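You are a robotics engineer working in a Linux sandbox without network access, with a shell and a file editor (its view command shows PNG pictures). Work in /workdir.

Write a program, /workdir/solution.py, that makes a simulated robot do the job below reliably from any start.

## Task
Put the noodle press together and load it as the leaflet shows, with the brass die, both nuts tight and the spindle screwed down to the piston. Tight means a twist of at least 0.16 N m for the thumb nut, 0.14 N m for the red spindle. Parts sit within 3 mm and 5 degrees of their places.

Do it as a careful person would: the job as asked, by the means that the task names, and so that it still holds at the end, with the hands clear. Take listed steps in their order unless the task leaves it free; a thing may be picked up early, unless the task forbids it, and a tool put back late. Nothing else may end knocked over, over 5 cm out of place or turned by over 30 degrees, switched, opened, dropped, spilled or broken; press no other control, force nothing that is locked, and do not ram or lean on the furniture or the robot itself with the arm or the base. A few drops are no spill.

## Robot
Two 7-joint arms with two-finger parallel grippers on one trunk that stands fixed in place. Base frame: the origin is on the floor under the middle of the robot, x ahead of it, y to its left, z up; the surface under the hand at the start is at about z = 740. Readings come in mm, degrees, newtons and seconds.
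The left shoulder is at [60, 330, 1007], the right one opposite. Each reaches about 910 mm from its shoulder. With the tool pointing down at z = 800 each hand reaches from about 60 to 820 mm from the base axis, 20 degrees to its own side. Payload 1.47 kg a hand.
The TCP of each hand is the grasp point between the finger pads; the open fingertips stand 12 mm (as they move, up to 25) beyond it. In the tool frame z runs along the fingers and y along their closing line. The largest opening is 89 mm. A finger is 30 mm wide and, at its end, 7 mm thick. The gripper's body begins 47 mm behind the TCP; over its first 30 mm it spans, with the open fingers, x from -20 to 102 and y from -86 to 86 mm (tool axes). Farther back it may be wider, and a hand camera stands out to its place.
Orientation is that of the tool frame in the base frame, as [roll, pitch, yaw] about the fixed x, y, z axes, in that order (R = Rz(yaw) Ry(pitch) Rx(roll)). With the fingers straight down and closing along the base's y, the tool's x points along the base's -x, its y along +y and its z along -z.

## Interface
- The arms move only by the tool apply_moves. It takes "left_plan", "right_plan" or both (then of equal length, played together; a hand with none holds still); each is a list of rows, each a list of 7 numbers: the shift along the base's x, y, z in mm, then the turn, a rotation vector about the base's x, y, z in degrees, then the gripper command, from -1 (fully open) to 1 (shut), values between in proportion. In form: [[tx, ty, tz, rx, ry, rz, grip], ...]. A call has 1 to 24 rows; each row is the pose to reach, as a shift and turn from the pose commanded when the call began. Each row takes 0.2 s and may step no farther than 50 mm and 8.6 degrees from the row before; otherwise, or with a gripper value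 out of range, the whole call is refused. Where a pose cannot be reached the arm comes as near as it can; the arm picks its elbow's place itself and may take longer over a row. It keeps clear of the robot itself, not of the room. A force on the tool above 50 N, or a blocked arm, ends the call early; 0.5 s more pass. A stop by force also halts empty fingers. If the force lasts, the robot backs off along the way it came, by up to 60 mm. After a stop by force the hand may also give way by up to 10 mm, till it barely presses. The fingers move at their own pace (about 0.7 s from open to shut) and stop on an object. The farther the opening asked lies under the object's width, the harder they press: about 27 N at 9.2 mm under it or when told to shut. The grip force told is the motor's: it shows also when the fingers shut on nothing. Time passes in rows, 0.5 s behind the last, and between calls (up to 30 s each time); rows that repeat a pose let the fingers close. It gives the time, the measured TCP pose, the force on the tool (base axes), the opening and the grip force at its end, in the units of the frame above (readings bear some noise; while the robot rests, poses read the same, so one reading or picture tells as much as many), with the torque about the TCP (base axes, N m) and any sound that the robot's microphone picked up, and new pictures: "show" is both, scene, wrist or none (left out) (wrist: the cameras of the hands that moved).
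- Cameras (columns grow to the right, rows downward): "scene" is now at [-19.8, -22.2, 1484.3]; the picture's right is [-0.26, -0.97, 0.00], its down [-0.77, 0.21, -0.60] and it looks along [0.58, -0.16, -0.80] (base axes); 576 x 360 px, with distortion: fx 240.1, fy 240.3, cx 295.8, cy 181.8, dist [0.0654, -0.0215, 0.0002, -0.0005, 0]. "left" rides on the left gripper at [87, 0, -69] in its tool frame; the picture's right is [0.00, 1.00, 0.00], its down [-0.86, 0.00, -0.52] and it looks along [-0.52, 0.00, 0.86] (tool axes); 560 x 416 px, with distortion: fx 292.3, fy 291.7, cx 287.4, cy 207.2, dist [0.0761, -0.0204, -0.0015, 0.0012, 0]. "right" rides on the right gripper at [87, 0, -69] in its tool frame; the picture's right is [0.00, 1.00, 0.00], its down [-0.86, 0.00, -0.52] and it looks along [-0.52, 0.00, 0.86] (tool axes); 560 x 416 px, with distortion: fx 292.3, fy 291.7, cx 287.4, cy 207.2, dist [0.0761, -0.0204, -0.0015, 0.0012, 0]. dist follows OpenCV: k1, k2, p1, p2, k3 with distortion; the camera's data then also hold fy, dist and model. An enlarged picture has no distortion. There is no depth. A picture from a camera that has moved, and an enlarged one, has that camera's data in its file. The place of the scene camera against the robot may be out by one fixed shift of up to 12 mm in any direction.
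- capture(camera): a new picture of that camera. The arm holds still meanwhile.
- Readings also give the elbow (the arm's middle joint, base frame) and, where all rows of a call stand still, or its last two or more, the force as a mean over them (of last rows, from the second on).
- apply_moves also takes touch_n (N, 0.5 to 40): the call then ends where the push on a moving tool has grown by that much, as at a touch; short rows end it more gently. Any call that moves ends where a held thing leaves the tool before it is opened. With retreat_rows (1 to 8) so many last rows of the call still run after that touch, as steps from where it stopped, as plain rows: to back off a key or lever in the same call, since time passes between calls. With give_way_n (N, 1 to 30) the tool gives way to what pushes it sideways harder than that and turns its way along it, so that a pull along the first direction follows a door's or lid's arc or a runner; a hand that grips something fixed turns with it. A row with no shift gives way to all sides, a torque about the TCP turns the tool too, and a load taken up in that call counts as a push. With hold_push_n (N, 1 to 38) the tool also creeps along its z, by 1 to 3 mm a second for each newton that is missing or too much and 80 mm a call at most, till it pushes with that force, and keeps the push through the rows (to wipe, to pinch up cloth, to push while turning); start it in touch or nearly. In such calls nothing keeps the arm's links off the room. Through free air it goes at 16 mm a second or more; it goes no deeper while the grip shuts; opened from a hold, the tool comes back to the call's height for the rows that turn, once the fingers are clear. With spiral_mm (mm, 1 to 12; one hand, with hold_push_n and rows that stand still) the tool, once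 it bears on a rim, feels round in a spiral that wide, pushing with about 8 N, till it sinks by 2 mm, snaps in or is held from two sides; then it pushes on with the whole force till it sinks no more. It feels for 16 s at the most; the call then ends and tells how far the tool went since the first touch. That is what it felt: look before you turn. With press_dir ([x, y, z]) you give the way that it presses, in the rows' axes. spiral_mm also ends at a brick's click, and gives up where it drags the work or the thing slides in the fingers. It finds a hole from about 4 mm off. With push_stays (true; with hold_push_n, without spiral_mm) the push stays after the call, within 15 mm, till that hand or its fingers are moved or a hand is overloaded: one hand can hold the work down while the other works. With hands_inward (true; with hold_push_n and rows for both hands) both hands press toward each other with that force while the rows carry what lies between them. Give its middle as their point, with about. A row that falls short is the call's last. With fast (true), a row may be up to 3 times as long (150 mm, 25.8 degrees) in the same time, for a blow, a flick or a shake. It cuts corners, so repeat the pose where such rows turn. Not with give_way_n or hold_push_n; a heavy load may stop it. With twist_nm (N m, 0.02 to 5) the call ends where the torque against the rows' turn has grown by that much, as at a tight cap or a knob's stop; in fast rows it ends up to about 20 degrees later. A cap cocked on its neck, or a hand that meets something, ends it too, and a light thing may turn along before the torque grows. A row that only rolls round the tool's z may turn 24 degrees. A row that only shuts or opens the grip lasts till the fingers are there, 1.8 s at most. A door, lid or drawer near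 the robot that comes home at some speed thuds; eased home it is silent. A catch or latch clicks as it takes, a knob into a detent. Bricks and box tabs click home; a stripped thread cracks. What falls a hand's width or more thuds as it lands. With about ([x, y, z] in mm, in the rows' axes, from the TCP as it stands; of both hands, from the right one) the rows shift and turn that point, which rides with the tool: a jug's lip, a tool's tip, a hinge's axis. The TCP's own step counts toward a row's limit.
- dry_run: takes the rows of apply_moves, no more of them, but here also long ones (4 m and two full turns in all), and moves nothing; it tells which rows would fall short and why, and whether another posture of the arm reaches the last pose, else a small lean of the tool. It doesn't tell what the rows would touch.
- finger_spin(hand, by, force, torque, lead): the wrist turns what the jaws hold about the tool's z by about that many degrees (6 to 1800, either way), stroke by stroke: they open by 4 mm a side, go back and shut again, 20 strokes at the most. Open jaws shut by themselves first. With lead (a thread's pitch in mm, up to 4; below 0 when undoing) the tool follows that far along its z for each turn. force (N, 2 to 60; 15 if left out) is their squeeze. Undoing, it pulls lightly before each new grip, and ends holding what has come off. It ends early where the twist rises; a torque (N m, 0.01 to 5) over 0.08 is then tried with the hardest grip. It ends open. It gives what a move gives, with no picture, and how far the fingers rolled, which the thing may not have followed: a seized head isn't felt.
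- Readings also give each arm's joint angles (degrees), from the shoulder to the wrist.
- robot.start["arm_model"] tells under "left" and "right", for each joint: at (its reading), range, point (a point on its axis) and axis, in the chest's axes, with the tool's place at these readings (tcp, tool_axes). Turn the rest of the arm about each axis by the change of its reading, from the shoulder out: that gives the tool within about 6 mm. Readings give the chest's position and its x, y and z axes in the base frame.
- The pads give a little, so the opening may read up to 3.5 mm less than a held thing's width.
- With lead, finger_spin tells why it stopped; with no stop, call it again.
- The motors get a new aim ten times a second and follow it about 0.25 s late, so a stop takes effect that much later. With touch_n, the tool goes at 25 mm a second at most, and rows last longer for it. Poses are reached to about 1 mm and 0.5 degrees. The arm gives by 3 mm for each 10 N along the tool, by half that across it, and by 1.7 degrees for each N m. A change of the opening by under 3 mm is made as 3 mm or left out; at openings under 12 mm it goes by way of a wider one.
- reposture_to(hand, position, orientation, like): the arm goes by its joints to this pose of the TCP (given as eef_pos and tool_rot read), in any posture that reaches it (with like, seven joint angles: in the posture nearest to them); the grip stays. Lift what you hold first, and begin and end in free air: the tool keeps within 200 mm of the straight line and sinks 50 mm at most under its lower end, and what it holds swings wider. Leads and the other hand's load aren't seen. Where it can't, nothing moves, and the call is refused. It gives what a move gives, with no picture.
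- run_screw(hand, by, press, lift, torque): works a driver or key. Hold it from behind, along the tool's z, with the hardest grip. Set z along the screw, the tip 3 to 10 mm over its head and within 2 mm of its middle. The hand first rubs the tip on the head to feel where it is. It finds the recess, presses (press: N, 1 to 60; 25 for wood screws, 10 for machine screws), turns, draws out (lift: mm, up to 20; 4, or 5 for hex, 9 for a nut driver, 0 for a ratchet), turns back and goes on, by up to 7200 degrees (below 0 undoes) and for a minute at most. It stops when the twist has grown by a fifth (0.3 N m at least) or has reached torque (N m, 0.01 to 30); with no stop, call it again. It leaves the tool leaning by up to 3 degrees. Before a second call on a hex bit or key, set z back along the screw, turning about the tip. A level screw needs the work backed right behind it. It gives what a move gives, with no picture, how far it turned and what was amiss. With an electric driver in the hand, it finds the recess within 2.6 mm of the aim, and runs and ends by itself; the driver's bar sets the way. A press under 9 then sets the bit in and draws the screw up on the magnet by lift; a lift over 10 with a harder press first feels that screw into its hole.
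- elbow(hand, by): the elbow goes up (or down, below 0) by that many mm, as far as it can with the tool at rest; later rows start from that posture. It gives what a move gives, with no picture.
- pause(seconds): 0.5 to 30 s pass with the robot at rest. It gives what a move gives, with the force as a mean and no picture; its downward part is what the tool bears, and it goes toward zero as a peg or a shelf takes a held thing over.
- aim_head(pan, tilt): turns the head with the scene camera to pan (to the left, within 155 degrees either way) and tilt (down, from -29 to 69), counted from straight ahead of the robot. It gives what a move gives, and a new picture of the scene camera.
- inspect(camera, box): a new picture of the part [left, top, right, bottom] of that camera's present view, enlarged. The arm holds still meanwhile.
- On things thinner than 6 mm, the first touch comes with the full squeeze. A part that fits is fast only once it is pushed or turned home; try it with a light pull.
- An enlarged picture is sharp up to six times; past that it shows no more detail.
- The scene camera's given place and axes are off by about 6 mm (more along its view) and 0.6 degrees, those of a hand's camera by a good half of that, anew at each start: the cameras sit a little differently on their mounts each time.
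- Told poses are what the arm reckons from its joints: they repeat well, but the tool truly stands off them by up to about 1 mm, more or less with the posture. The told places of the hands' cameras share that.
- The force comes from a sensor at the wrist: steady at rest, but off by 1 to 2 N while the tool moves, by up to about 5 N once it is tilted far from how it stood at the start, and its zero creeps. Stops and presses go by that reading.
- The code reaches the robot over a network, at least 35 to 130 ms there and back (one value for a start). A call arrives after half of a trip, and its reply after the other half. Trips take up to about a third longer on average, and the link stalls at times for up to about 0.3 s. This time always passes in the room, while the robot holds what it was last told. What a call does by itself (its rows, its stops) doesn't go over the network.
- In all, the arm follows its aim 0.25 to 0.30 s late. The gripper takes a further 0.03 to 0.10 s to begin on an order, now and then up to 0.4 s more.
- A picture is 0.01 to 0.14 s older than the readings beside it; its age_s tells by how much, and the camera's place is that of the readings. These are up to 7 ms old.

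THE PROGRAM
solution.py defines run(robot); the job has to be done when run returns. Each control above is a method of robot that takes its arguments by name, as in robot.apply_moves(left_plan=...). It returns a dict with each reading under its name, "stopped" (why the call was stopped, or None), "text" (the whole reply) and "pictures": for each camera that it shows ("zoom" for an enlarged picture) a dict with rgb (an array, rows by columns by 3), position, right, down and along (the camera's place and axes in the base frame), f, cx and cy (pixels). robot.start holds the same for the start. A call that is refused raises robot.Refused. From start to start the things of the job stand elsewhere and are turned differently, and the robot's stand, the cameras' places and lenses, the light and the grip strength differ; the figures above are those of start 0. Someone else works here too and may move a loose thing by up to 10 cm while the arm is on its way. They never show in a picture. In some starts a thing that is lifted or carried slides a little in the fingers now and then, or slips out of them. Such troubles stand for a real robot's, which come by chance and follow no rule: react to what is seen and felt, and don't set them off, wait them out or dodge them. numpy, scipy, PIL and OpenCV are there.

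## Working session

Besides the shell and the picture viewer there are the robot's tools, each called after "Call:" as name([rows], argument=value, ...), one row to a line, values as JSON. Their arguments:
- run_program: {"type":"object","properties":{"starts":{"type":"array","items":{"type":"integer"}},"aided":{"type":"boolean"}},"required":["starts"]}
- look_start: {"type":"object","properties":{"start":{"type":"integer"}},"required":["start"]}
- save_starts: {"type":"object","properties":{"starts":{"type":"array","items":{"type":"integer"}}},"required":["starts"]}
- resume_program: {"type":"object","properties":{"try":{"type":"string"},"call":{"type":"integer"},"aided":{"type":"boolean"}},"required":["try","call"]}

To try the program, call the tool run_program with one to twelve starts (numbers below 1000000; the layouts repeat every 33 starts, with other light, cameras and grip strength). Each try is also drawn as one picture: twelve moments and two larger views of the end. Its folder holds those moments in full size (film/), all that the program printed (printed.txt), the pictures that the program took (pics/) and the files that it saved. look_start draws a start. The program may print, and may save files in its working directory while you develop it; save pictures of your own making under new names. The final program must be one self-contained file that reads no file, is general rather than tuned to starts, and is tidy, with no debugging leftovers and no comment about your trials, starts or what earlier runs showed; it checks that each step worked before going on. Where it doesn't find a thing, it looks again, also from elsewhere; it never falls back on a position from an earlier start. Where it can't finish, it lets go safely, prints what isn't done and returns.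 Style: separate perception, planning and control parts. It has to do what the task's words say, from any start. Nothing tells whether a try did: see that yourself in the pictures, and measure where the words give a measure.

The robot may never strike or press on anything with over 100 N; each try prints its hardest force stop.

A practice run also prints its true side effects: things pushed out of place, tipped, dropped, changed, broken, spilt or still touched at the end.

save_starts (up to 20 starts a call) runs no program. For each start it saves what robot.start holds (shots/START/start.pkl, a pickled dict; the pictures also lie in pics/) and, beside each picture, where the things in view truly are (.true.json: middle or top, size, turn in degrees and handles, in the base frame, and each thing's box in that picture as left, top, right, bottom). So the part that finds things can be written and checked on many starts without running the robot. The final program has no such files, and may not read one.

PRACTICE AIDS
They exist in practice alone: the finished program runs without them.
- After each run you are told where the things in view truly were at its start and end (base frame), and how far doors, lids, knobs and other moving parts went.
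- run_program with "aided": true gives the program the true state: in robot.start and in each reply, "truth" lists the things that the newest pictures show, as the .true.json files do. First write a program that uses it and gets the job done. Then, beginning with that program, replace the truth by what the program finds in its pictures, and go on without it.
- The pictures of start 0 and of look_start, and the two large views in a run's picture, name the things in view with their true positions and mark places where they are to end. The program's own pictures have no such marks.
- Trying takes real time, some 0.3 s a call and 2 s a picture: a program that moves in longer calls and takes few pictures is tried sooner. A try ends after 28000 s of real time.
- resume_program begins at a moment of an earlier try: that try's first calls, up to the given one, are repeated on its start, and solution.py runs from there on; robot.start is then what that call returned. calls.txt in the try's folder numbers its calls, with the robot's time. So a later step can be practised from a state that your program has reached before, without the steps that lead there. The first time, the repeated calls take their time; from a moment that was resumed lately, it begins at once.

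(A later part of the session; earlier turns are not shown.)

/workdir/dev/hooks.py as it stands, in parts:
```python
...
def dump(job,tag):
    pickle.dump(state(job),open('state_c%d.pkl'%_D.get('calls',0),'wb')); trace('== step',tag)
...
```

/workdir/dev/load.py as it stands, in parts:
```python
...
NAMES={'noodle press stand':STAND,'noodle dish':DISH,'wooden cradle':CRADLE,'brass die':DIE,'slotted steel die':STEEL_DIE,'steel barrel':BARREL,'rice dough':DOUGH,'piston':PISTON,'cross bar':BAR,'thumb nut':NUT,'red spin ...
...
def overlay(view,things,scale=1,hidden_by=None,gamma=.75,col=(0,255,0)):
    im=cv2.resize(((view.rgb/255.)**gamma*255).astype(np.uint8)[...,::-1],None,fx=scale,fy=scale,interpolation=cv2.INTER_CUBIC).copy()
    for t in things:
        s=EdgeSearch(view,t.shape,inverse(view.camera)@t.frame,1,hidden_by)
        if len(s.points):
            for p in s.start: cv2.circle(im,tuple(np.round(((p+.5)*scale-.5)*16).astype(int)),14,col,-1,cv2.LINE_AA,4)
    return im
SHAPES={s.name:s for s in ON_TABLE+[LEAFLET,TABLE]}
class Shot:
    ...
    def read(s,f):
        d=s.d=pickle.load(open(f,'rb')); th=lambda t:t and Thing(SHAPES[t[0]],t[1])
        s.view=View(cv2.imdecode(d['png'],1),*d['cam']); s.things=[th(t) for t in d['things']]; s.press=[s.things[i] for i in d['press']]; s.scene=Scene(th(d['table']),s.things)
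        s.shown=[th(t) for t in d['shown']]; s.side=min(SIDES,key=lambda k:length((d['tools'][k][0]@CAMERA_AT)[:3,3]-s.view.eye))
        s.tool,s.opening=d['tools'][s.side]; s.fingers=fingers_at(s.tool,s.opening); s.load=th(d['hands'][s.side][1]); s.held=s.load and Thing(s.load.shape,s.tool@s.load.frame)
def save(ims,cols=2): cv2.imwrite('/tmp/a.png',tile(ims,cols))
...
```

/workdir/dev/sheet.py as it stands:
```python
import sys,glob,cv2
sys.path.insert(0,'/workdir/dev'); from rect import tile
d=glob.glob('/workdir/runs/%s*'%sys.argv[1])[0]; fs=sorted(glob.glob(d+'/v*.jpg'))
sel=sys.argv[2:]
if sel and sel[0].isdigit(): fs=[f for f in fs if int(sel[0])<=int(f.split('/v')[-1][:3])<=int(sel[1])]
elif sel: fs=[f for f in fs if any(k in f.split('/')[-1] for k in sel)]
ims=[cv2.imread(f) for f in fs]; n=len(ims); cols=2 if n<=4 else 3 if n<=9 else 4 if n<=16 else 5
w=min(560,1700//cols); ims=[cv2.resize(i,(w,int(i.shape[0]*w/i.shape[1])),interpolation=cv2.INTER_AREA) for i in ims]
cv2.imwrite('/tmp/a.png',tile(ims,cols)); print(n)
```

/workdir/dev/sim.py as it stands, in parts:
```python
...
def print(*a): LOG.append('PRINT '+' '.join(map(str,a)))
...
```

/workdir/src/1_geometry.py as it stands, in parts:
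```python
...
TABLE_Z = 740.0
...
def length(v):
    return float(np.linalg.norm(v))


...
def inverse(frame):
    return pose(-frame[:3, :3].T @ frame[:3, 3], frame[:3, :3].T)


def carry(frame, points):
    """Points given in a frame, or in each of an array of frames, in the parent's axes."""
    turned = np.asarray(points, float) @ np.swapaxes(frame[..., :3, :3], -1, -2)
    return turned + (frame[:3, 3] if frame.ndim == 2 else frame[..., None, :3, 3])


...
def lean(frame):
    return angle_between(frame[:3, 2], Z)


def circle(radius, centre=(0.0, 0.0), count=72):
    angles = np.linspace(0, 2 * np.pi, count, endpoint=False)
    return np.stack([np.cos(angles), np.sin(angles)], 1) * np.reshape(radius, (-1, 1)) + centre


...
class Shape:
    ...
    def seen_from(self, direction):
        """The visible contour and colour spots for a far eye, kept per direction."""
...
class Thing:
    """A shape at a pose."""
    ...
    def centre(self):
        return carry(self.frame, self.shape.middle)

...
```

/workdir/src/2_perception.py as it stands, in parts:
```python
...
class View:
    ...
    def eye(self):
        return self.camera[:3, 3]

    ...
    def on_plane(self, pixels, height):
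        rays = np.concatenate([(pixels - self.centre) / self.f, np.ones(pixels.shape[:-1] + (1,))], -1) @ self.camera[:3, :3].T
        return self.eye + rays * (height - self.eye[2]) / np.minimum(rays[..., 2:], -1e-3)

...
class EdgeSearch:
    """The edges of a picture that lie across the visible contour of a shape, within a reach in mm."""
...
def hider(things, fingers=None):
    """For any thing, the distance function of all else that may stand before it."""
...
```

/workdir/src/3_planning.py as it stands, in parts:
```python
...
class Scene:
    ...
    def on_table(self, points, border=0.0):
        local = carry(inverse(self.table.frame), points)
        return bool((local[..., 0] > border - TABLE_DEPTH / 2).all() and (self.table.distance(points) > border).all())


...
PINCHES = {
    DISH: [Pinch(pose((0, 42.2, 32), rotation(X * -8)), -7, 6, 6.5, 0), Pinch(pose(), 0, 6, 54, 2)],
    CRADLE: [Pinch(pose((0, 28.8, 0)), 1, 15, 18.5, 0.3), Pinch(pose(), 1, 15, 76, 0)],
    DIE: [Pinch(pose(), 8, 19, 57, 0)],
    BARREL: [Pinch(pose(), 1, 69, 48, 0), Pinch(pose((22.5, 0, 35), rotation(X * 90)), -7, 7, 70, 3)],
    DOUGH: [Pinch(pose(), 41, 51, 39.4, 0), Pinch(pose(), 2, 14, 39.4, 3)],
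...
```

```bash
cd /workdir && cat dev/sim.py; grep -v " J " runs/033_start5/log.txt | cut -c1-260 | head -50; ls runs/033_start5 | head -70 | tr '\n' ' '
```

```text
"""Offline planning test: kinematic robot, perfect perception. usage: sim.py seed0 seed1 [v]"""
exec(open('/workdir/dev/load.py').read())
import traceback
L=pickle.load(open('/workdir/dev/layouts.pkl','rb'))
LOG=[]
def trace(*a): LOG.append(' '.join(str(x) for x in a).replace('np.float64',''))
dump=lambda *a:0
_p=print
def print(*a): LOG.append('PRINT '+' '.join(map(str,a)))
def layout(seed):
    r=np.random.default_rng(seed)
    while True:
        a,b=(seed,seed) if seed<20 else r.integers(20,size=2)
        M=L[b][0]@inverse(L[a][0]); M[2,3]=0
        T=[Thing(SHAPES[n],M@f) for n,f in L[a][1]]; sc=Scene(Thing(TABLE,L[b][0]),T)
        if seed>=20:
            for t in T:
                if t.shape in PINCHES:
                    for _ in range(20):
                        sh=np.append(r.uniform(-1,1,2)*(70 if r.random()<.2 else 15),0); n=Thing(t.shape,shifted(turned_about(t.frame,t.centre,Z*r.uniform(-180,180)),sh))
                        if min(min(o.distance(n.skin).min(),n.distance(o.skin).min()) for o in T if o is not t)>14 and sc.on_table(n.skin,10): t.frame=n.frame; break
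        if max(min(length(t.centre-s) for s in SHOULDERS.values()) for t in T if t.shape in PINCHES)<908: return sc
class Fake:
    class Refused(Exception): pass
    def __init__(s):
        s.T={k:tool_of(k,PARKED[k]) for k in SIDES}; s.o={k:89. for k in SIDES}; s.w={k:0 for k in SIDES}; s.t=0; s.start=s.read()
    def read(s):
        r={'t':s.t,'stopped':None}
        for k in SIDES:
            P=Postures(k,s.T[k])
            r.update({k+'_eef_pos':s.T[k][:3,3],k+'_tool_rot':Rotation.from_matrix(s.T[k][:3,:3]).as_euler('xyz',degrees=True),k+'_grip_width':max(s.o[k],s.w[k]),k+'_gripper_force':20.*(s.w[k]>s.o[k]),
                k+'_joint angles':P.readings,k+'_elbow':P.elbow,k+'_ft_force':[0,0,0],k+'_torque':[0,0,0]})
        return r
    def apply_moves(s,**a):
        for k in SIDES:
            if k+'_plan' in a:
                o=s.T[k]
                for row in a[k+'_plan']:
                    n=pose(o[:3,3]+row[:3],rotation(row[3:6])@o[:3,:3]); d=inverse(s.T[k])@n
                    assert length(d[:3,3])<=50 and length(rotation_vector(d[:3,:3]))<=8.6,'step'
                    if Postures(k,n).reach>646: trace('OVERREACH',k,Postures(k,n).reach)
                    s.T[k]=n; s.o[k]=(1-row[6])*44.5; s.t+=.2
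                    if s.o[k]>s.w[k]+1: s.w[k]=0
        s.t+=.6
        return s.read()
Hand.picture=lambda *a:None
_close=Hand.close_on
def close_on(h,shape,tool,width):
    h.straight(tool); h.rig.robot.w[h.side]=width; h.rig.robot.o[h.side]=0; h.set_opening(width-4.5 if shape is DOUGH else 0)
Hand.close_on=close_on
Hand.screw=lambda *a:0.3
Hand.feel_down=lambda h,z,*a:h.straight(shifted(h.tool,Z*(z-h.tool[2,3]))) or True
fit_thing=lambda v,t,*a,**k:Thing(t.shape,t.frame,1)
best_fit=lambda v,s,f,*a,**k:Thing(s,f[0],1)
class Sim(Job):
    def look_for(s,hand,thing): return True
    def measure_load(s,*a): return 0
    def measure_press(s,*a): pass
    def confirm(s,*a): pass
    def find(s,*a): s.last_seen=None
    def forget(s,t): pass
    def insert(s,hand,step): hand.straight(shifted(hand.tool,Z*(s.seat_of(step,step.fall)[2,3]-hand.held.frame[2,3])))
def go(seed):
    LOG.clear(); job=Sim(Fake()); job.scene=layout(seed); job.press=job.scene.of(STAND); t0=time.time(); res='ok'
    try: job.complete(); job.park(*job.hands.values())
    except Trouble as t: res='FAIL %s'%t
    except Exception: res='CRASH '+traceback.format_exc()[-600:]
    return job,res,time.time()-t0
if __name__=='__main__':
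  for seed in (range(int(sys.argv[1]),int(sys.argv[2])) if sys.argv[1].isdigit() else eval(sys.argv[1])):
    job,res,dt=go(seed)
    sb=collections.Counter(l[15:] for l in LOG if 'setback' in l)
    _p(seed,res,'cpu %.0f t %.0f'%(dt,job.rig.robot.t),'wind',sum('winding' in l for l in LOG),'over',sum('OVERR' in l for l in LOG),dict(sb),
       ('stand',job.stand.centre[:2].round(),round(bearing(job.stand.frame[:3,0])),[(t.shape.name,t.centre[:2].round(),round(bearing(t.frame[:3,0]))) for t in job.scene.things if t not in job.press and t.shape.name in res]) if res!='ok' else '',flush=True)
    if sys.argv[-1]=='v': _p('\n'.join(l[:200] for l in LOG))
[184 333s] == step 6
[187 337s]    suspect [835.08  15.68 747.71] 0.80 1.93 [(180, 0.78, 1.96, 0.41)]
[187 337s] drags [('right', ([-110.,  -49.,    0.]), (10.7)), ('right', ([ -56., -192.,    0.]), (80.9)), ('right', ([-79., -90.,   0.]), (81.4)), ('right', ([ -44., -154.,    0.]), (82.7))]
[192 356s] look cross bar [(([2.41, 1.34, 1.34]), 0.79, 2.04, 0.51, 0.0), (([4.76, 4.82, 1.1 ]), 0.62, 1.66, 0.72, 180.0), (([ 6.1 , -2.77,  6.61]), 0.52, 1.57, 0.77, 90.0)]
[192 356s]       err [ 0.84 -0.92 -0.26]
[192 356s] PRINT setback: the cross bar lies differently than seen before
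[192 356s] == step 6
[192 356s] drags [('right', ([-110.,  -49.,    0.]), (11.5)), ('right', ([ -55., -192.,    0.]), (81.5)), ('right', ([-79., -90.,   0.]), (82.4)), ('right', ([ -44., -154.,    0.]), (83.4))]
[194 363s] look cross bar [(([-0.15,  0.04, -0.23]), 0.79, 1.87, 0.5, 0.0), (([ 1.98,  3.41, -0.45]), 0.61, 1.64, 0.71, 180.0), (([1.77, 1.69, 5.28]), 0.51, 1.53, 0.75, 90.0)]
[194 363s]       err [ 0.7  -0.88 -0.48]
[200 376s] plans cross bar [('Carry', (8.4), 'left', (0, 15, 180))]
[206 389s] look cross bar [(([-18.4 ,   8.9 ,   5.52]), 0.48, 1.36, 0.39, 90.0)]
[206 389s]       err [21.58  4.41  5.03]
[206 389s] PRINT setback: the cross bar lies differently than seen before
[206 389s] == step 6
[206 389s] plans cross bar [('Relay', (68.9), 'left', (3, 5, 180))]
[208 394s] look cross bar []
[209 394s] look wider cross bar [(([-14.1 ,   6.13,  -0.18]), 0.37, 1.21, 0.45, 90.0)]
[209 394s]       err [ 7.48 10.54  4.85]
[209 394s] PRINT setback: the cross bar isn't where it was seen
[209 394s] == step 6
[213 405s]    suspect [706.08 -52.97 753.93] 0.44 1.26 []
[214 405s]    suspect [490.39  75.07 748.61] 0.42 1.20 [(180, 0.51, 1.21, 0.25)]
[214 405s] plans cross bar [('Relay', (65.5), 'left', (0, -180, 0)), ('Handover', (19.5), 'right', (1, 165, 180))]
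[217 434s] look cross bar []
[218 434s] look wider cross bar [(([-134.39,   61.2 ,    6.39]), 0.51, 1.14, 0.26, 90.0), (([-132.51,   -0.99,   -0.08]), 0.52, 1.11, 0.19, 180.0), (([-81.34,  -7.47,   5.41]), 0.47, 1.04, 0.02, 90.0)]
[218 434s]       err [-297.64  -50.92 -116.91]
[218 434s] PRINT setback: the cross bar lies differently than seen before
[218 434s] == step 6
[218 434s] plans cross bar [('Relay', (67.1), 'right', (3, -180, 0)), ('Handover', (18.7), 'right', (3, 10, 0))]
[222 446s] look cross bar [(([-17.2 ,  -3.18,  -6.53]), 0.45, 1.25, 0.73, 180.0)]
[222 446s]       err [-314.84  -54.1  -123.44]
[222 446s] PRINT setback: the cross bar lies differently than seen before
[222 446s] == step 6
[222 446s] plans cross bar [('Relay', (65.6), 'right', (0, -180, 0)), ('Handover', (19.8), 'right', (2, -165, 0))]
[224 468s] look cross bar [(([  9.36, -22.95,   5.4 ]), 0.54, 1.5, 0.5, 90.0), (([  0.61, -19.  ,  -0.05]), 0.44, 1.15, 0.79, 180.0)]
[224 468s]       err [-305.48  -77.05 -118.04]
[224 468s] PRINT setback: the cross bar lies differently than seen before
[224 468s] == step 6
[224 468s] plans cross bar [('Relay', (67.2), 'right', (3, 0, 180)), ('Handover', (18.9), 'right', (3, 5, 180))]
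[226 474s] look cross bar [(([  4.71, -18.86,  -0.03]), 0.53, 1.55, 0.47, 90.0)]
[226 474s]       err [-300.77  -95.91 -118.07]
[226 474s] PRINT setback: the cross bar lies differently than seen before
[226 474s] == step 6
[226 474s] plans cross bar [('Relay', (67.2), 'right', (3, 0, 180)), ('Handover', (19.1), 'right', (3, 165, 180))]
[228 481s] look cross bar [(([0.08, 0.25, 0.05]), 0.57, 1.85, 0.61, 90.0)]
[228 481s]       err [-300.69  -95.65 -118.02]
[233 489s] closed cross bar 0.00 20.1 push [0.  0.1 0. ]
[235 492s] PRINT setback: the fingers didn't close on the cross bar
[235 492s] == step 6
calls.txt film film.png log.txt pics printed.txt solution.py state_c184.pkl state_c192.pkl state_c206.pkl state_c209.pkl state_c218.pkl state_c222.pkl state_c224.pkl state_c226.pkl state_c235.pkl state_c237.pkl v001_search.jpg v001_search.pkl v002_suspect.jpg v002_suspect.pkl v003_look.jpg v003_look.pkl v004_look.jpg v004_look.pkl v005_look.jpg v005_look.pkl v006_look.jpg v006_look.pkl v007_look.jpg v007_look.pkl v008_search.jpg v008_search.pkl v009_suspect.jpg v009_suspect.pkl v010_suspect.jpg v010_suspect.pkl v011_look.jpg v011_look.pkl v012_look.jpg v012_look.pkl v013_look.jpg v013_look.pkl v014_look.jpg v014_look.pkl v015_look.jpg v015_look.pkl v016_look.jpg v016_look.pkl v017_look.jpg v017_look.pkl v018_look.jpg v018_look.pkl 
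```

```bash
cd /workdir && python3 dev/sheet.py 033_start5 3 14; sed -n 190,207p runs/033_start5/calls.txt | cut -c1-330
```

```text
12
190 353.7 s apply_moves
191 356.3 s apply_moves
192 356.3 s inspect
193 363.0 s apply_moves
194 363.1 s inspect
195 364.7 s apply_moves
196 366.1 s apply_moves
197 368.7 s apply_moves
198 373.3 s apply_moves
199 374.9 s apply_moves
200 376.1 s apply_moves
201 378.9 s apply_moves
202 381.1 s apply_moves
203 382.7 s apply_moves
204 384.1 s reposture_to
205 389.4 s apply_moves
206 389.4 s inspect
207 394.2 s apply_moves
```

View /tmp/a.png

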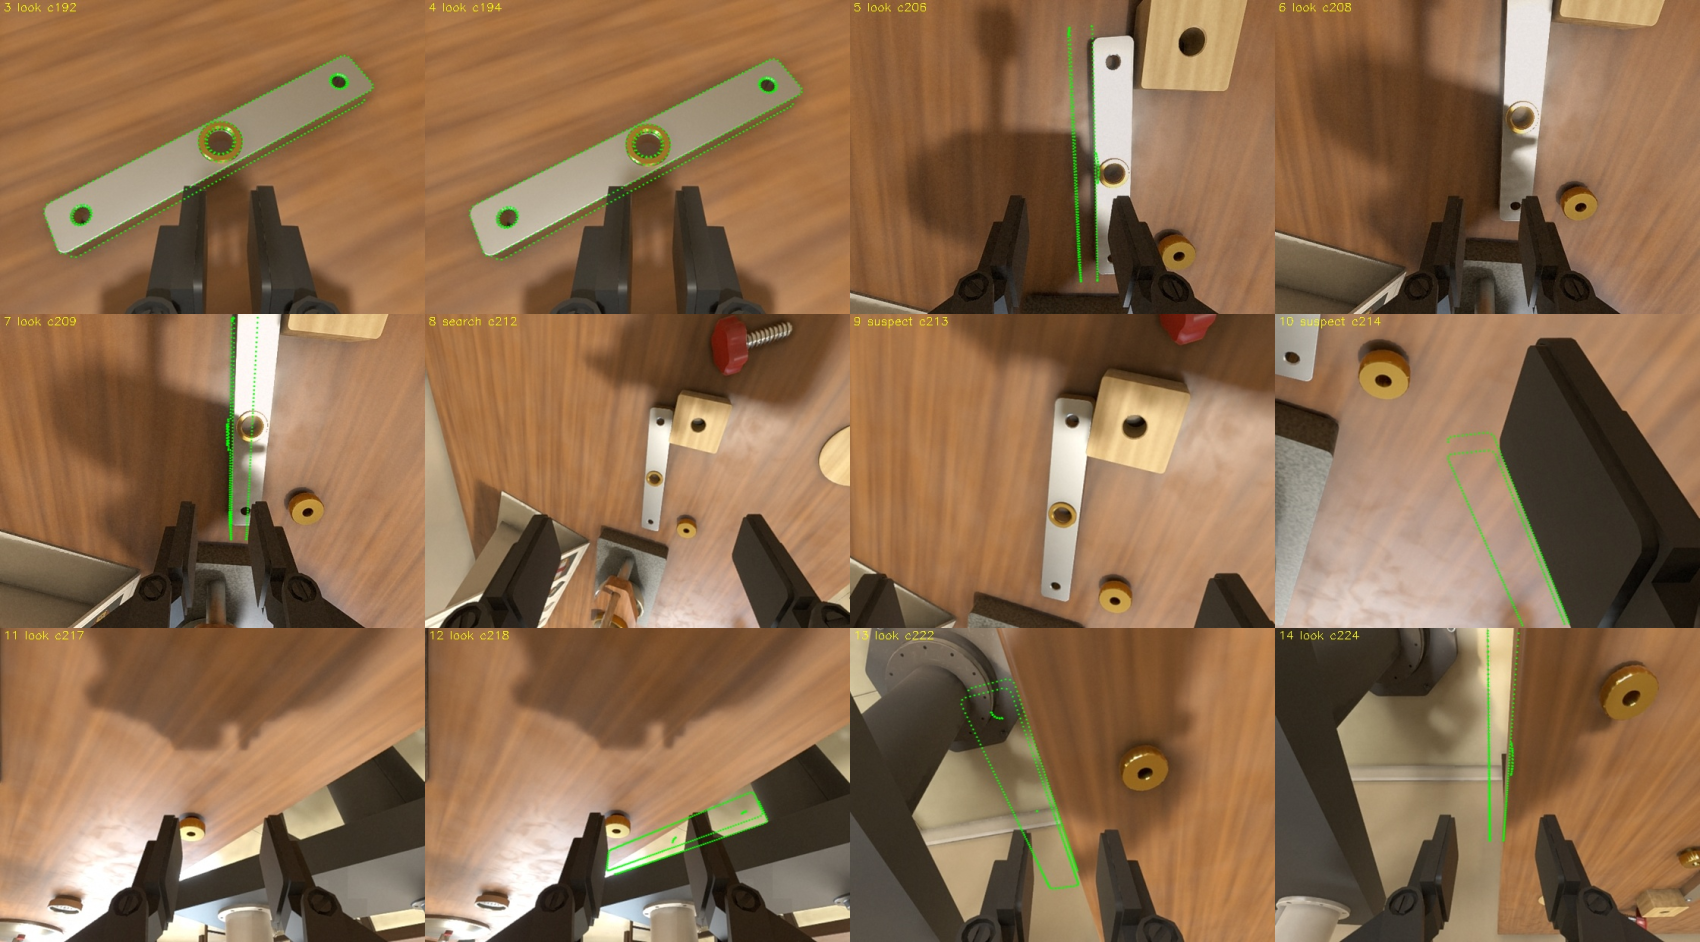

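```bash
cd /workdir && export OMP_NUM_THREADS=1 && cat > dev/g1.py <<'EOF'
exec(open('/workdir/dev/load.py').read())
def outlined(view, thing, hidden_by):
    search = EdgeSearch(view, thing.shape, inverse(view.camera) @ thing.frame, 2.0, hidden_by)
    if len(search.points)<12: return 0,0
    matches = (search.strength * np.exp(-0.5*(search.offsets/np.maximum(0.5, 0.7*search.pixel)[:,None])**2)).max(1)
    weights = search.weights * (circle(1, count=24)[:12] @ search.across.T) ** 4
    full=thing.shape.seen_from(carry(inverse(thing.frame), view.eye) - thing.shape.middle)[0][:,6].sum()
    return (weights @ matches / (weights.sum(1) + 1.0)).min(), search.weights.sum()/full
fs=sorted(glob.glob('/workdir/runs/027_*/v*_look.pkl')+glob.glob('/workdir/runs/02[67]_*/v*_suspect.pkl')+glob.glob('/workdir/runs/02[67]_*/v*_search.pkl')+glob.glob('/workdir/runs/033_*/v*.pkl'))
fs=fs[int(sys.argv[1])::2]; out=[]
rng=np.random.default_rng(0)
for f in fs:
    s=Shot.__new__(Shot); s.read(f); v=s.view
    if v.eye[2]>1400 and 'search' in f: continue
    truth=s.d['truth'] or []
    c=v.on_plane(np.array(v.rgb.shape[1::-1])/2.,TABLE_Z)[:2]
    shapes=([s.shown[0].shape] if s.shown else [])+[list(PINCHES)[rng.integers(9)]]
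    for k,sh in enumerate(shapes):
        own=s.shown and k==0
        if own: pl=s.shown[0].centre[:2]; r=20
        else: pl=c; r=25 if 'suspect' in f else 130
        others=[t for t in s.things if not(t.shape is sh and t not in s.press)]
        for t in search(v,sh,pl-r,pl+r,others,sh.tilts,1 if own else 2,s.fingers):
            tr=[q for q in truth if NAMES.get(q['name']) is sh]
            err=min([length(t.centre-q['centre']) for q in tr],default=999)
            o,vis=outlined(v,t,hider(others,s.fingers)(t))
            out.append((f,sh.name,round(lean(t.frame)),err,t.score,t.rank,t.colour,o,vis,s.scene.on_table(t.skin),t.frame))
pickle.dump(out,open('/tmp/g%s.pkl'%sys.argv[1],'wb'))
EOF
(timeout 560 python3 dev/g1.py 0 & timeout 560 python3 dev/g1.py 1; wait); ls -la /tmp/g?.pkl
```

```text
-rw-r--r-- 1 agent agent 56406 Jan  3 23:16 /tmp/g0.pkl
-rw-r--r-- 1 agent agent 83557 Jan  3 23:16 /tmp/g1.pkl
```

```bash
cd /workdir && cat > dev/g2.py <<'EOF'
import pickle,numpy as np,collections
np.set_printoptions(precision=2,suppress=True,linewidth=200)
R=pickle.load(open('/tmp/g0.pkl','rb'))+pickle.load(open('/tmp/g1.pkl','rb'))
first={}
for r in R: first.setdefault((r[0],r[1]),r)
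for n in sorted({r[1] for r in R}):
    T=np.array([r[4:9] for r in first.values() if r[1]==n and r[3]<4]); F=[r for r in R if r[1]==n and r[3]>12]
    print(n,len(T),'min',T.min(0),'p10',np.percentile(T,10,axis=0),'med',np.median(T,0),'| ghosts',len(F))
    for r in sorted(F,key=lambda r:-r[7])[:4]: print('     G',r[0][14:],r[2],round(r[3]),np.array(r[4:9]),r[9])
    for r in sorted([r for r in first.values() if r[1]==n and r[3]<4],key=lambda r:r[7])[:2]: print('     T',r[0][14:],r[2],round(r[3]),np.array(r[4:9]),r[9])
EOF
python3 dev/g2.py
```

```text
barrel 15 min [0.76 1.99 0.48 0.71 0.89] p10 [0.81 2.04 0.51 0.75 0.98] med [0.87 2.16 0.57 0.82 1.  ] | ghosts 15
     G 027_start17/v076_search.pkl 90 274 [0.43 1.26 0.71 0.37 0.99] False
     G 027_start17/v076_search.pkl 90 234 [0.42 1.26 0.76 0.34 1.  ] False
     G 027_start0/v019_search.pkl 0 282 [0.43 1.63 0.57 0.27 0.96] True
     G 027_start2/v029_suspect.pkl 90 17 [0.34 0.99 0.02 0.26 0.97] True
     T 027_start36/v024_look.pkl 0 1 [0.76 1.99 0.58 0.71 0.89] True
     T 027_start17/v023_look.pkl 0 1 [0.82 2.03 0.51 0.74 1.  ] True
brass die 15 min [0.76 1.49 0.   0.69 0.43] p10 [0.84 1.91 0.59 0.82 0.78] med [0.88 2.38 0.78 0.85 1.  ] | ghosts 6
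     G 027_start0/v018_look.pkl 0 176 [0.71 1.82 0.   0.66 0.73] True
     G 027_start17/v009_look.pkl 0 103 [0.55 1.39 0.   0.51 0.63] True
     G 027_start0/v018_look.pkl 180 177 [0.4  1.32 0.   0.33 0.6 ] True
     G 027_start17/v009_look.pkl 180 102 [0.35 1.03 0.01 0.32 0.78] True
     T 027_start0/v002_look.pkl 0 1 [0.76 1.49 0.9  0.69 0.43] True
     T 027_start0/v020_suspect.pkl 0 1 [0.84 1.65 0.   0.81 0.65] True
cradle 17 min [0.64 1.34 0.   0.62 0.67] p10 [0.65 1.47 0.07 0.63 0.78] med [0.69 1.55 0.25 0.67 0.81] | ghosts 0
     T 027_start34/v011_look.pkl 0 1 [0.67 1.48 0.39 0.62 0.67] True
     T 027_start39/v009_look.pkl 0 2 [0.68 1.51 0.08 0.63 0.78] True
cross bar 30 min [0.57 1.53 0.12 0.25 0.71] p10 [0.62 1.64 0.38 0.43 0.93] med [0.73 1.78 0.54 0.61 0.99] | ghosts 45
     G 027_start0/v018_look.pkl 90 442 [0.52 1.33 0.57 0.48 0.95] False
     G 027_start0/v054_search.pkl 180 91 [0.51 1.28 0.3  0.47 1.71] True
     G 027_start0/v057_look.pkl 180 93 [0.52 1.21 0.47 0.45 1.26] True
     G 033_start5/v012_look.pkl 90 404 [0.51 1.16 0.26 0.37 0.83] False
     T 026_start5/v059_suspect.pkl 180 4 [0.73 1.88 0.4  0.25 0.93] True
     T 033_start5/v002_suspect.pkl 180 4 [0.75 1.92 0.41 0.28 0.93] True
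dish 14 min [0.76 1.98 0.34 0.67 0.82] p10 [0.79 2.01 0.42 0.72 0.94] med [0.86 2.18 0.51 0.81 0.94] | ghosts 6
     G 027_start34/v002_look.pkl 180 21 [0.45 1.22 0.   0.37 0.84] True
     G 027_start19/v002_look.pkl 180 20 [0.51 1.28 0.   0.35 0.88] False
     G 027_start0/v060_look.pkl 169 420 [0.5  1.06 0.   0.3  0.52] True
     G 027_start14/v032_search.pkl 180 361 [0.36 0.89 0.   0.28 0.96] True
     T 027_start40/v002_look.pkl 0 1 [0.76 1.99 0.48 0.67 0.94] True
     T 027_start2/v002_look.pkl 0 2 [0.83 2.32 0.75 0.72 0.94] True
dough 16 min [0.48 1.39 0.31 0.31 0.94] p10 [0.75 1.68 0.32 0.64 0.95] med [0.83 2.02 0.44 0.76 0.96] | ghosts 5
     G 027_start2/v028_search.pkl 97 258 [0.37 0.9  0.01 0.33 0.97] True
     G 027_start2/v029_suspect.pkl 90 260 [0.34 0.9  0.02 0.32 0.98] True
     G 027_start2/v029_suspect.pkl 90 253 [0.49 1.   0.   0.1  0.99] True
     G 027_start14/v043_look.pkl 90 421 [0.4  0.92 0.72 0.07 0.52] False
     T 027_start14/v034_look.pkl 0 2 [0.48 1.39 0.32 0.31 0.96] True
     T 027_start36/v032_look.pkl 0 1 [0.75 1.97 0.69 0.61 0.95] True
piston 16 min [0.71 1.92 0.18 0.62 0.82] p10 [0.78 2.05 0.37 0.69 0.88] med [0.83 2.15 0.5  0.79 0.97] | ghosts 14
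     G 027_start2/v009_look.pkl 180 313 [0.57 1.2  0.01 0.49 0.95] True
     G 027_start14/v046_suspect.pkl 180 13 [0.53 1.59 0.42 0.47 1.01] True
     G 027_start14/v046_suspect.pkl 180 13 [0.54 1.61 0.42 0.47 1.01] True
     G 027_start14/v046_suspect.pkl 0 13 [0.39 1.11 0.11 0.37 0.99] True
     T 027_start39/v037_look.pkl 0 1 [0.71 2.04 0.76 0.62 0.99] True
     T 027_start17/v041_look.pkl 0 1 [0.77 2.16 0.62 0.68 0.96] True
spindle 16 min [0.36 1.01 0.15 0.17 0.86] p10 [0.48 1.27 0.24 0.36 0.88] med [0.76 1.9  0.45 0.72 0.92] | ghosts 1
     G 027_start40/v072_look.pkl 179 17 [0.34 1.23 0.86 0.2  0.82] True
     T 027_start17/v074_suspect.pkl 74 3 [0.36 1.01 0.36 0.17 0.97] True
     T 027_start11/v070_suspect.pkl 72 2 [0.5  1.28 0.42 0.33 1.11] True
thumb nut 41 min [0.5  1.73 0.33 0.39 0.98] p10 [0.81 2.11 0.49 0.76 0.99] med [0.85 2.29 0.62 0.8  1.  ] | ghosts 19
     G 027_start41/v004_look.pkl 180 463 [0.51 1.1  0.44 0.42 0.38] True
     G 027_start41/v004_look.pkl 180 462 [0.5  1.24 0.55 0.39 0.58] True
     G 026_start5/v060_search.pkl 90 238 [0.39 0.97 0.18 0.31 1.  ] True
     G 027_start17/v084_suspect.pkl 180 401 [0.35 0.91 0.02 0.3  1.  ] True
     T 027_start40/v044_look.pkl 0 1 [0.5  1.73 0.59 0.39 0.98] True
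     T 026_start13/v066_suspect.pkl 0 3 [0.57 1.95 0.73 0.56 0.99] True
```

```bash
cd /workdir && cat > dev/g3.py <<'EOF'
exec(open('/workdir/dev/load.py').read())
R=pickle.load(open('/tmp/g0.pkl','rb'))+pickle.load(open('/tmp/g1.pkl','rb'))
ims=[]
for key,n,ghost in [('027_start0/v020','brass die',0),('027_start0/v018','brass die',1),('027_start0/v054','cross bar',1),('027_start0/v018','cross bar',1),('027_start17/v074','spindle',0),('027_start11/v070','spindle',0),('027_start14/v034','dough',0),('027_start40/v044','thumb nut',0),('027_start41/v004','thumb nut',1),('027_start2/v009','piston',1),('027_start14/v046','piston',1),('027_start0/v019','barrel',1)]:
    r=[r for r in R if key in r[0] and r[1]==n and (r[3]>12)==ghost]
    r=max(r,key=lambda r:r[7]) if ghost else r[0]
    s=Shot.__new__(Shot); s.read(r[0]); im=overlay(s.view,[Thing(SHAPES[n],r[10])],1); im=cv2.resize(im,(480,356)); cv2.putText(im,key+' '+n,(3,14),0,.5,(0,255,255)); ims.append(im)
save(ims,4)
EOF
python3 dev/g3.py
```

```text
(no output)
```

View /tmp/a.png

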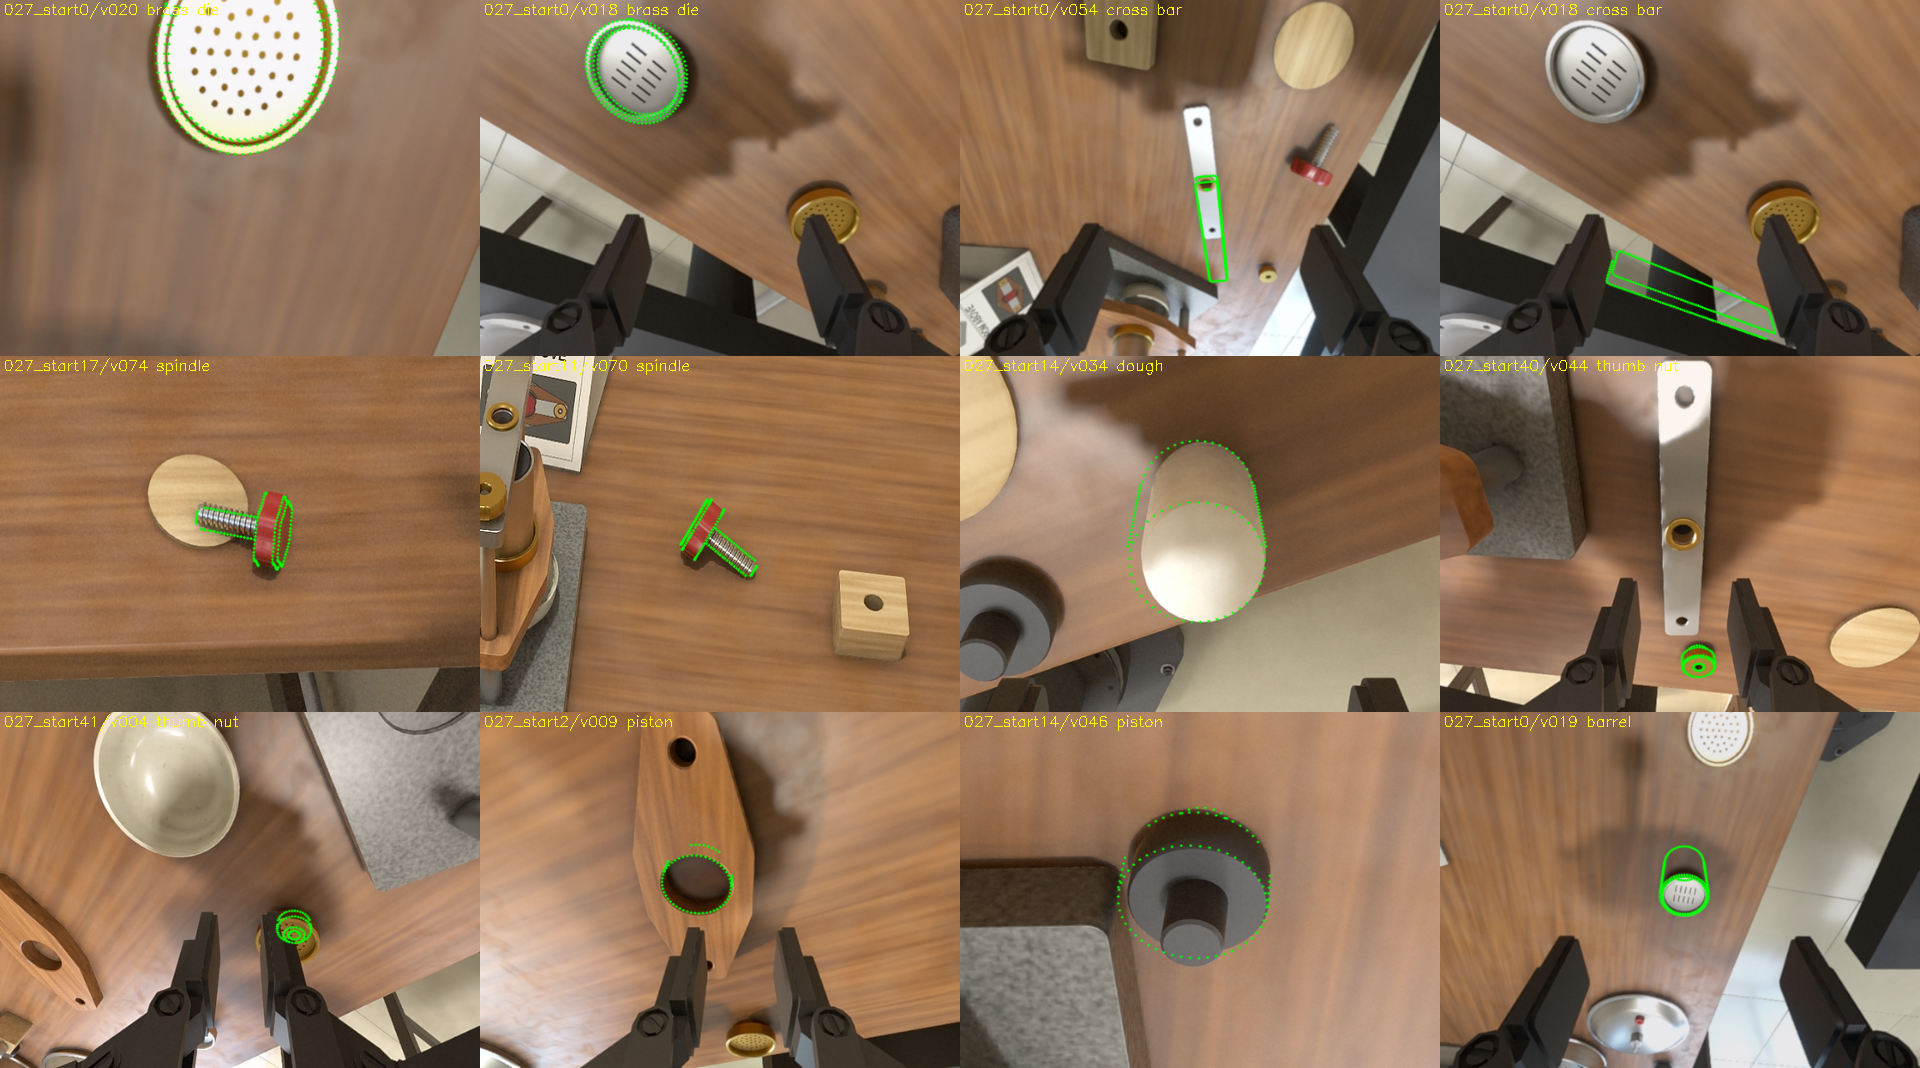

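```bash
cd /workdir && for d in runs/02[4-7]_*; do st=$(grep -m1 calibrated $d/log.txt | sed 's/.*\[\(.*\)\] .*/\1/'); grep -h " lost " $d/log.txt | sed "s|^|${d#runs/} stand [$st] |"; done | cut -c1-150; cat runs/02[5-7]_*/log.txt | grep "setback" | sed 's/.*setback: //' | sed 's/the \(left\|right\)/the X/; s/the \(dish\|cradle\|brass die\|barrel\|dough\|piston\|cross bar\|thumb nut\|spindle\)/P/' | cut -c1-90 | sort | uniq -c | sort -rn
```

```text
024_start1 stand [625.78  -1.6  740.  ] [68 130s] lost cradle at [782.21 217.96 787.61]
024_start1 stand [625.78  -1.6  740.  ] [138 249s] lost barrel at [ 740.03 -311.71  919.23]
024_start1 stand [625.78  -1.6  740.  ] [291 528s] lost dough at [627.92  -4.   947.54]
024_start3 stand [598.95 -51.55 740.  ] [72 135s] lost cradle at [637.74 249.17 787.76]
025_start0 stand [527.04 -68.85 740.  ] [240 402s] lost thumb nut at [324.55 -96.09 907.72]
025_start3 stand [598.93 -51.57 740.  ] [71 143s] lost cradle at [637.92 250.57 833.62]
025_start3 stand [598.93 -51.57 740.  ] [227 385s] lost thumb nut at [422.48  -7.   974.95]
025_start8 stand [553.61 -66.92 740.  ] [88 181s] lost brass die at [553.28 -66.69 857.  ]
025_start8 stand [553.61 -66.92 740.  ] [189 341s] lost thumb nut at [ 427.94 -175.37  981.2 ]
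025_start8 stand [553.61 -66.92 740.  ] [486 924s] lost spindle at [ 550.51 -345.04  796.89]
026_start14 stand [ 583.08 -108.8   740.  ] [67 153s] lost cradle at [666.43 181.53 786.8 ]
027_start0 stand [527.04 -68.85 740.  ] [169 304s] lost dough at [ 600.81 -255.79  995.74]
027_start0 stand [527.04 -68.85 740.  ] [240 413s] lost cross bar at [ 429.6  -275.32  788.93]
027_start0 stand [527.04 -68.85 740.  ] [257 472s] lost cross bar at [ 427.96 -273.93  788.83]
027_start0 stand [527.04 -68.85 740.  ] [301 576s] lost thumb nut at [327.62 -94.75 980.84]
027_start14 stand [ 583.09 -108.76  740.  ] [144 265s] lost dough at [ 359.93 -516.49  812.24]
027_start14 stand [ 583.09 -108.76  740.  ] [193 350s] lost piston at [ 463.35 -278.54  959.36]
027_start19 stand [553.9 150.5 740. ] [109 213s] lost brass die at [554.81 149.28 850.15]
027_start19 stand [553.9 150.5 740. ] [169 310s] lost piston at [518.03  29.35 991.59]
027_start2 stand [437.25 117.75 740.  ] [132 260s] lost barrel at [609.45 -70.2  912.71]
027_start36 stand [599.23 -50.7  740.  ] [349 643s] lost thumb nut at [ 484.93 -525.9   945.17]
     30 no hand can bring P to its place
     21 there is no free way for the X hand
     17 P slipped in the X hand
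     17 P lies differently than seen before
      8 there is no place to lay P down
      7 the fingers didn't close on P
      5 P can't be put as it sits in the fingers
      4 the fingers met something on their way to P
      4 P has caught on one side
      3 reposture_to was refused: it found no way there; nothing moved
      2 the X arm stopped: stopped in row 3 (right hand): the arm was blocked; the commanded pose 
      2 the X arm stopped: stopped in row 3 (right hand): the arm was blocked (forearm on somethin
      2 the X arm stopped: stopped in row 2 (right hand): the arm was blocked; the commanded pose 
      2 the X arm stopped: stopped in row 2 (right hand): the arm was blocked (forearm on somethin
      1 the X arm stopped: stopped in row 5 (right hand): the arm was blocked (forearm on somethin
      1 P isn't where it was seen
      1 P is nowhere to be seen
      1 P doesn't sit in its place
      1 P doesn't go in; it stays 11 mm too high
```

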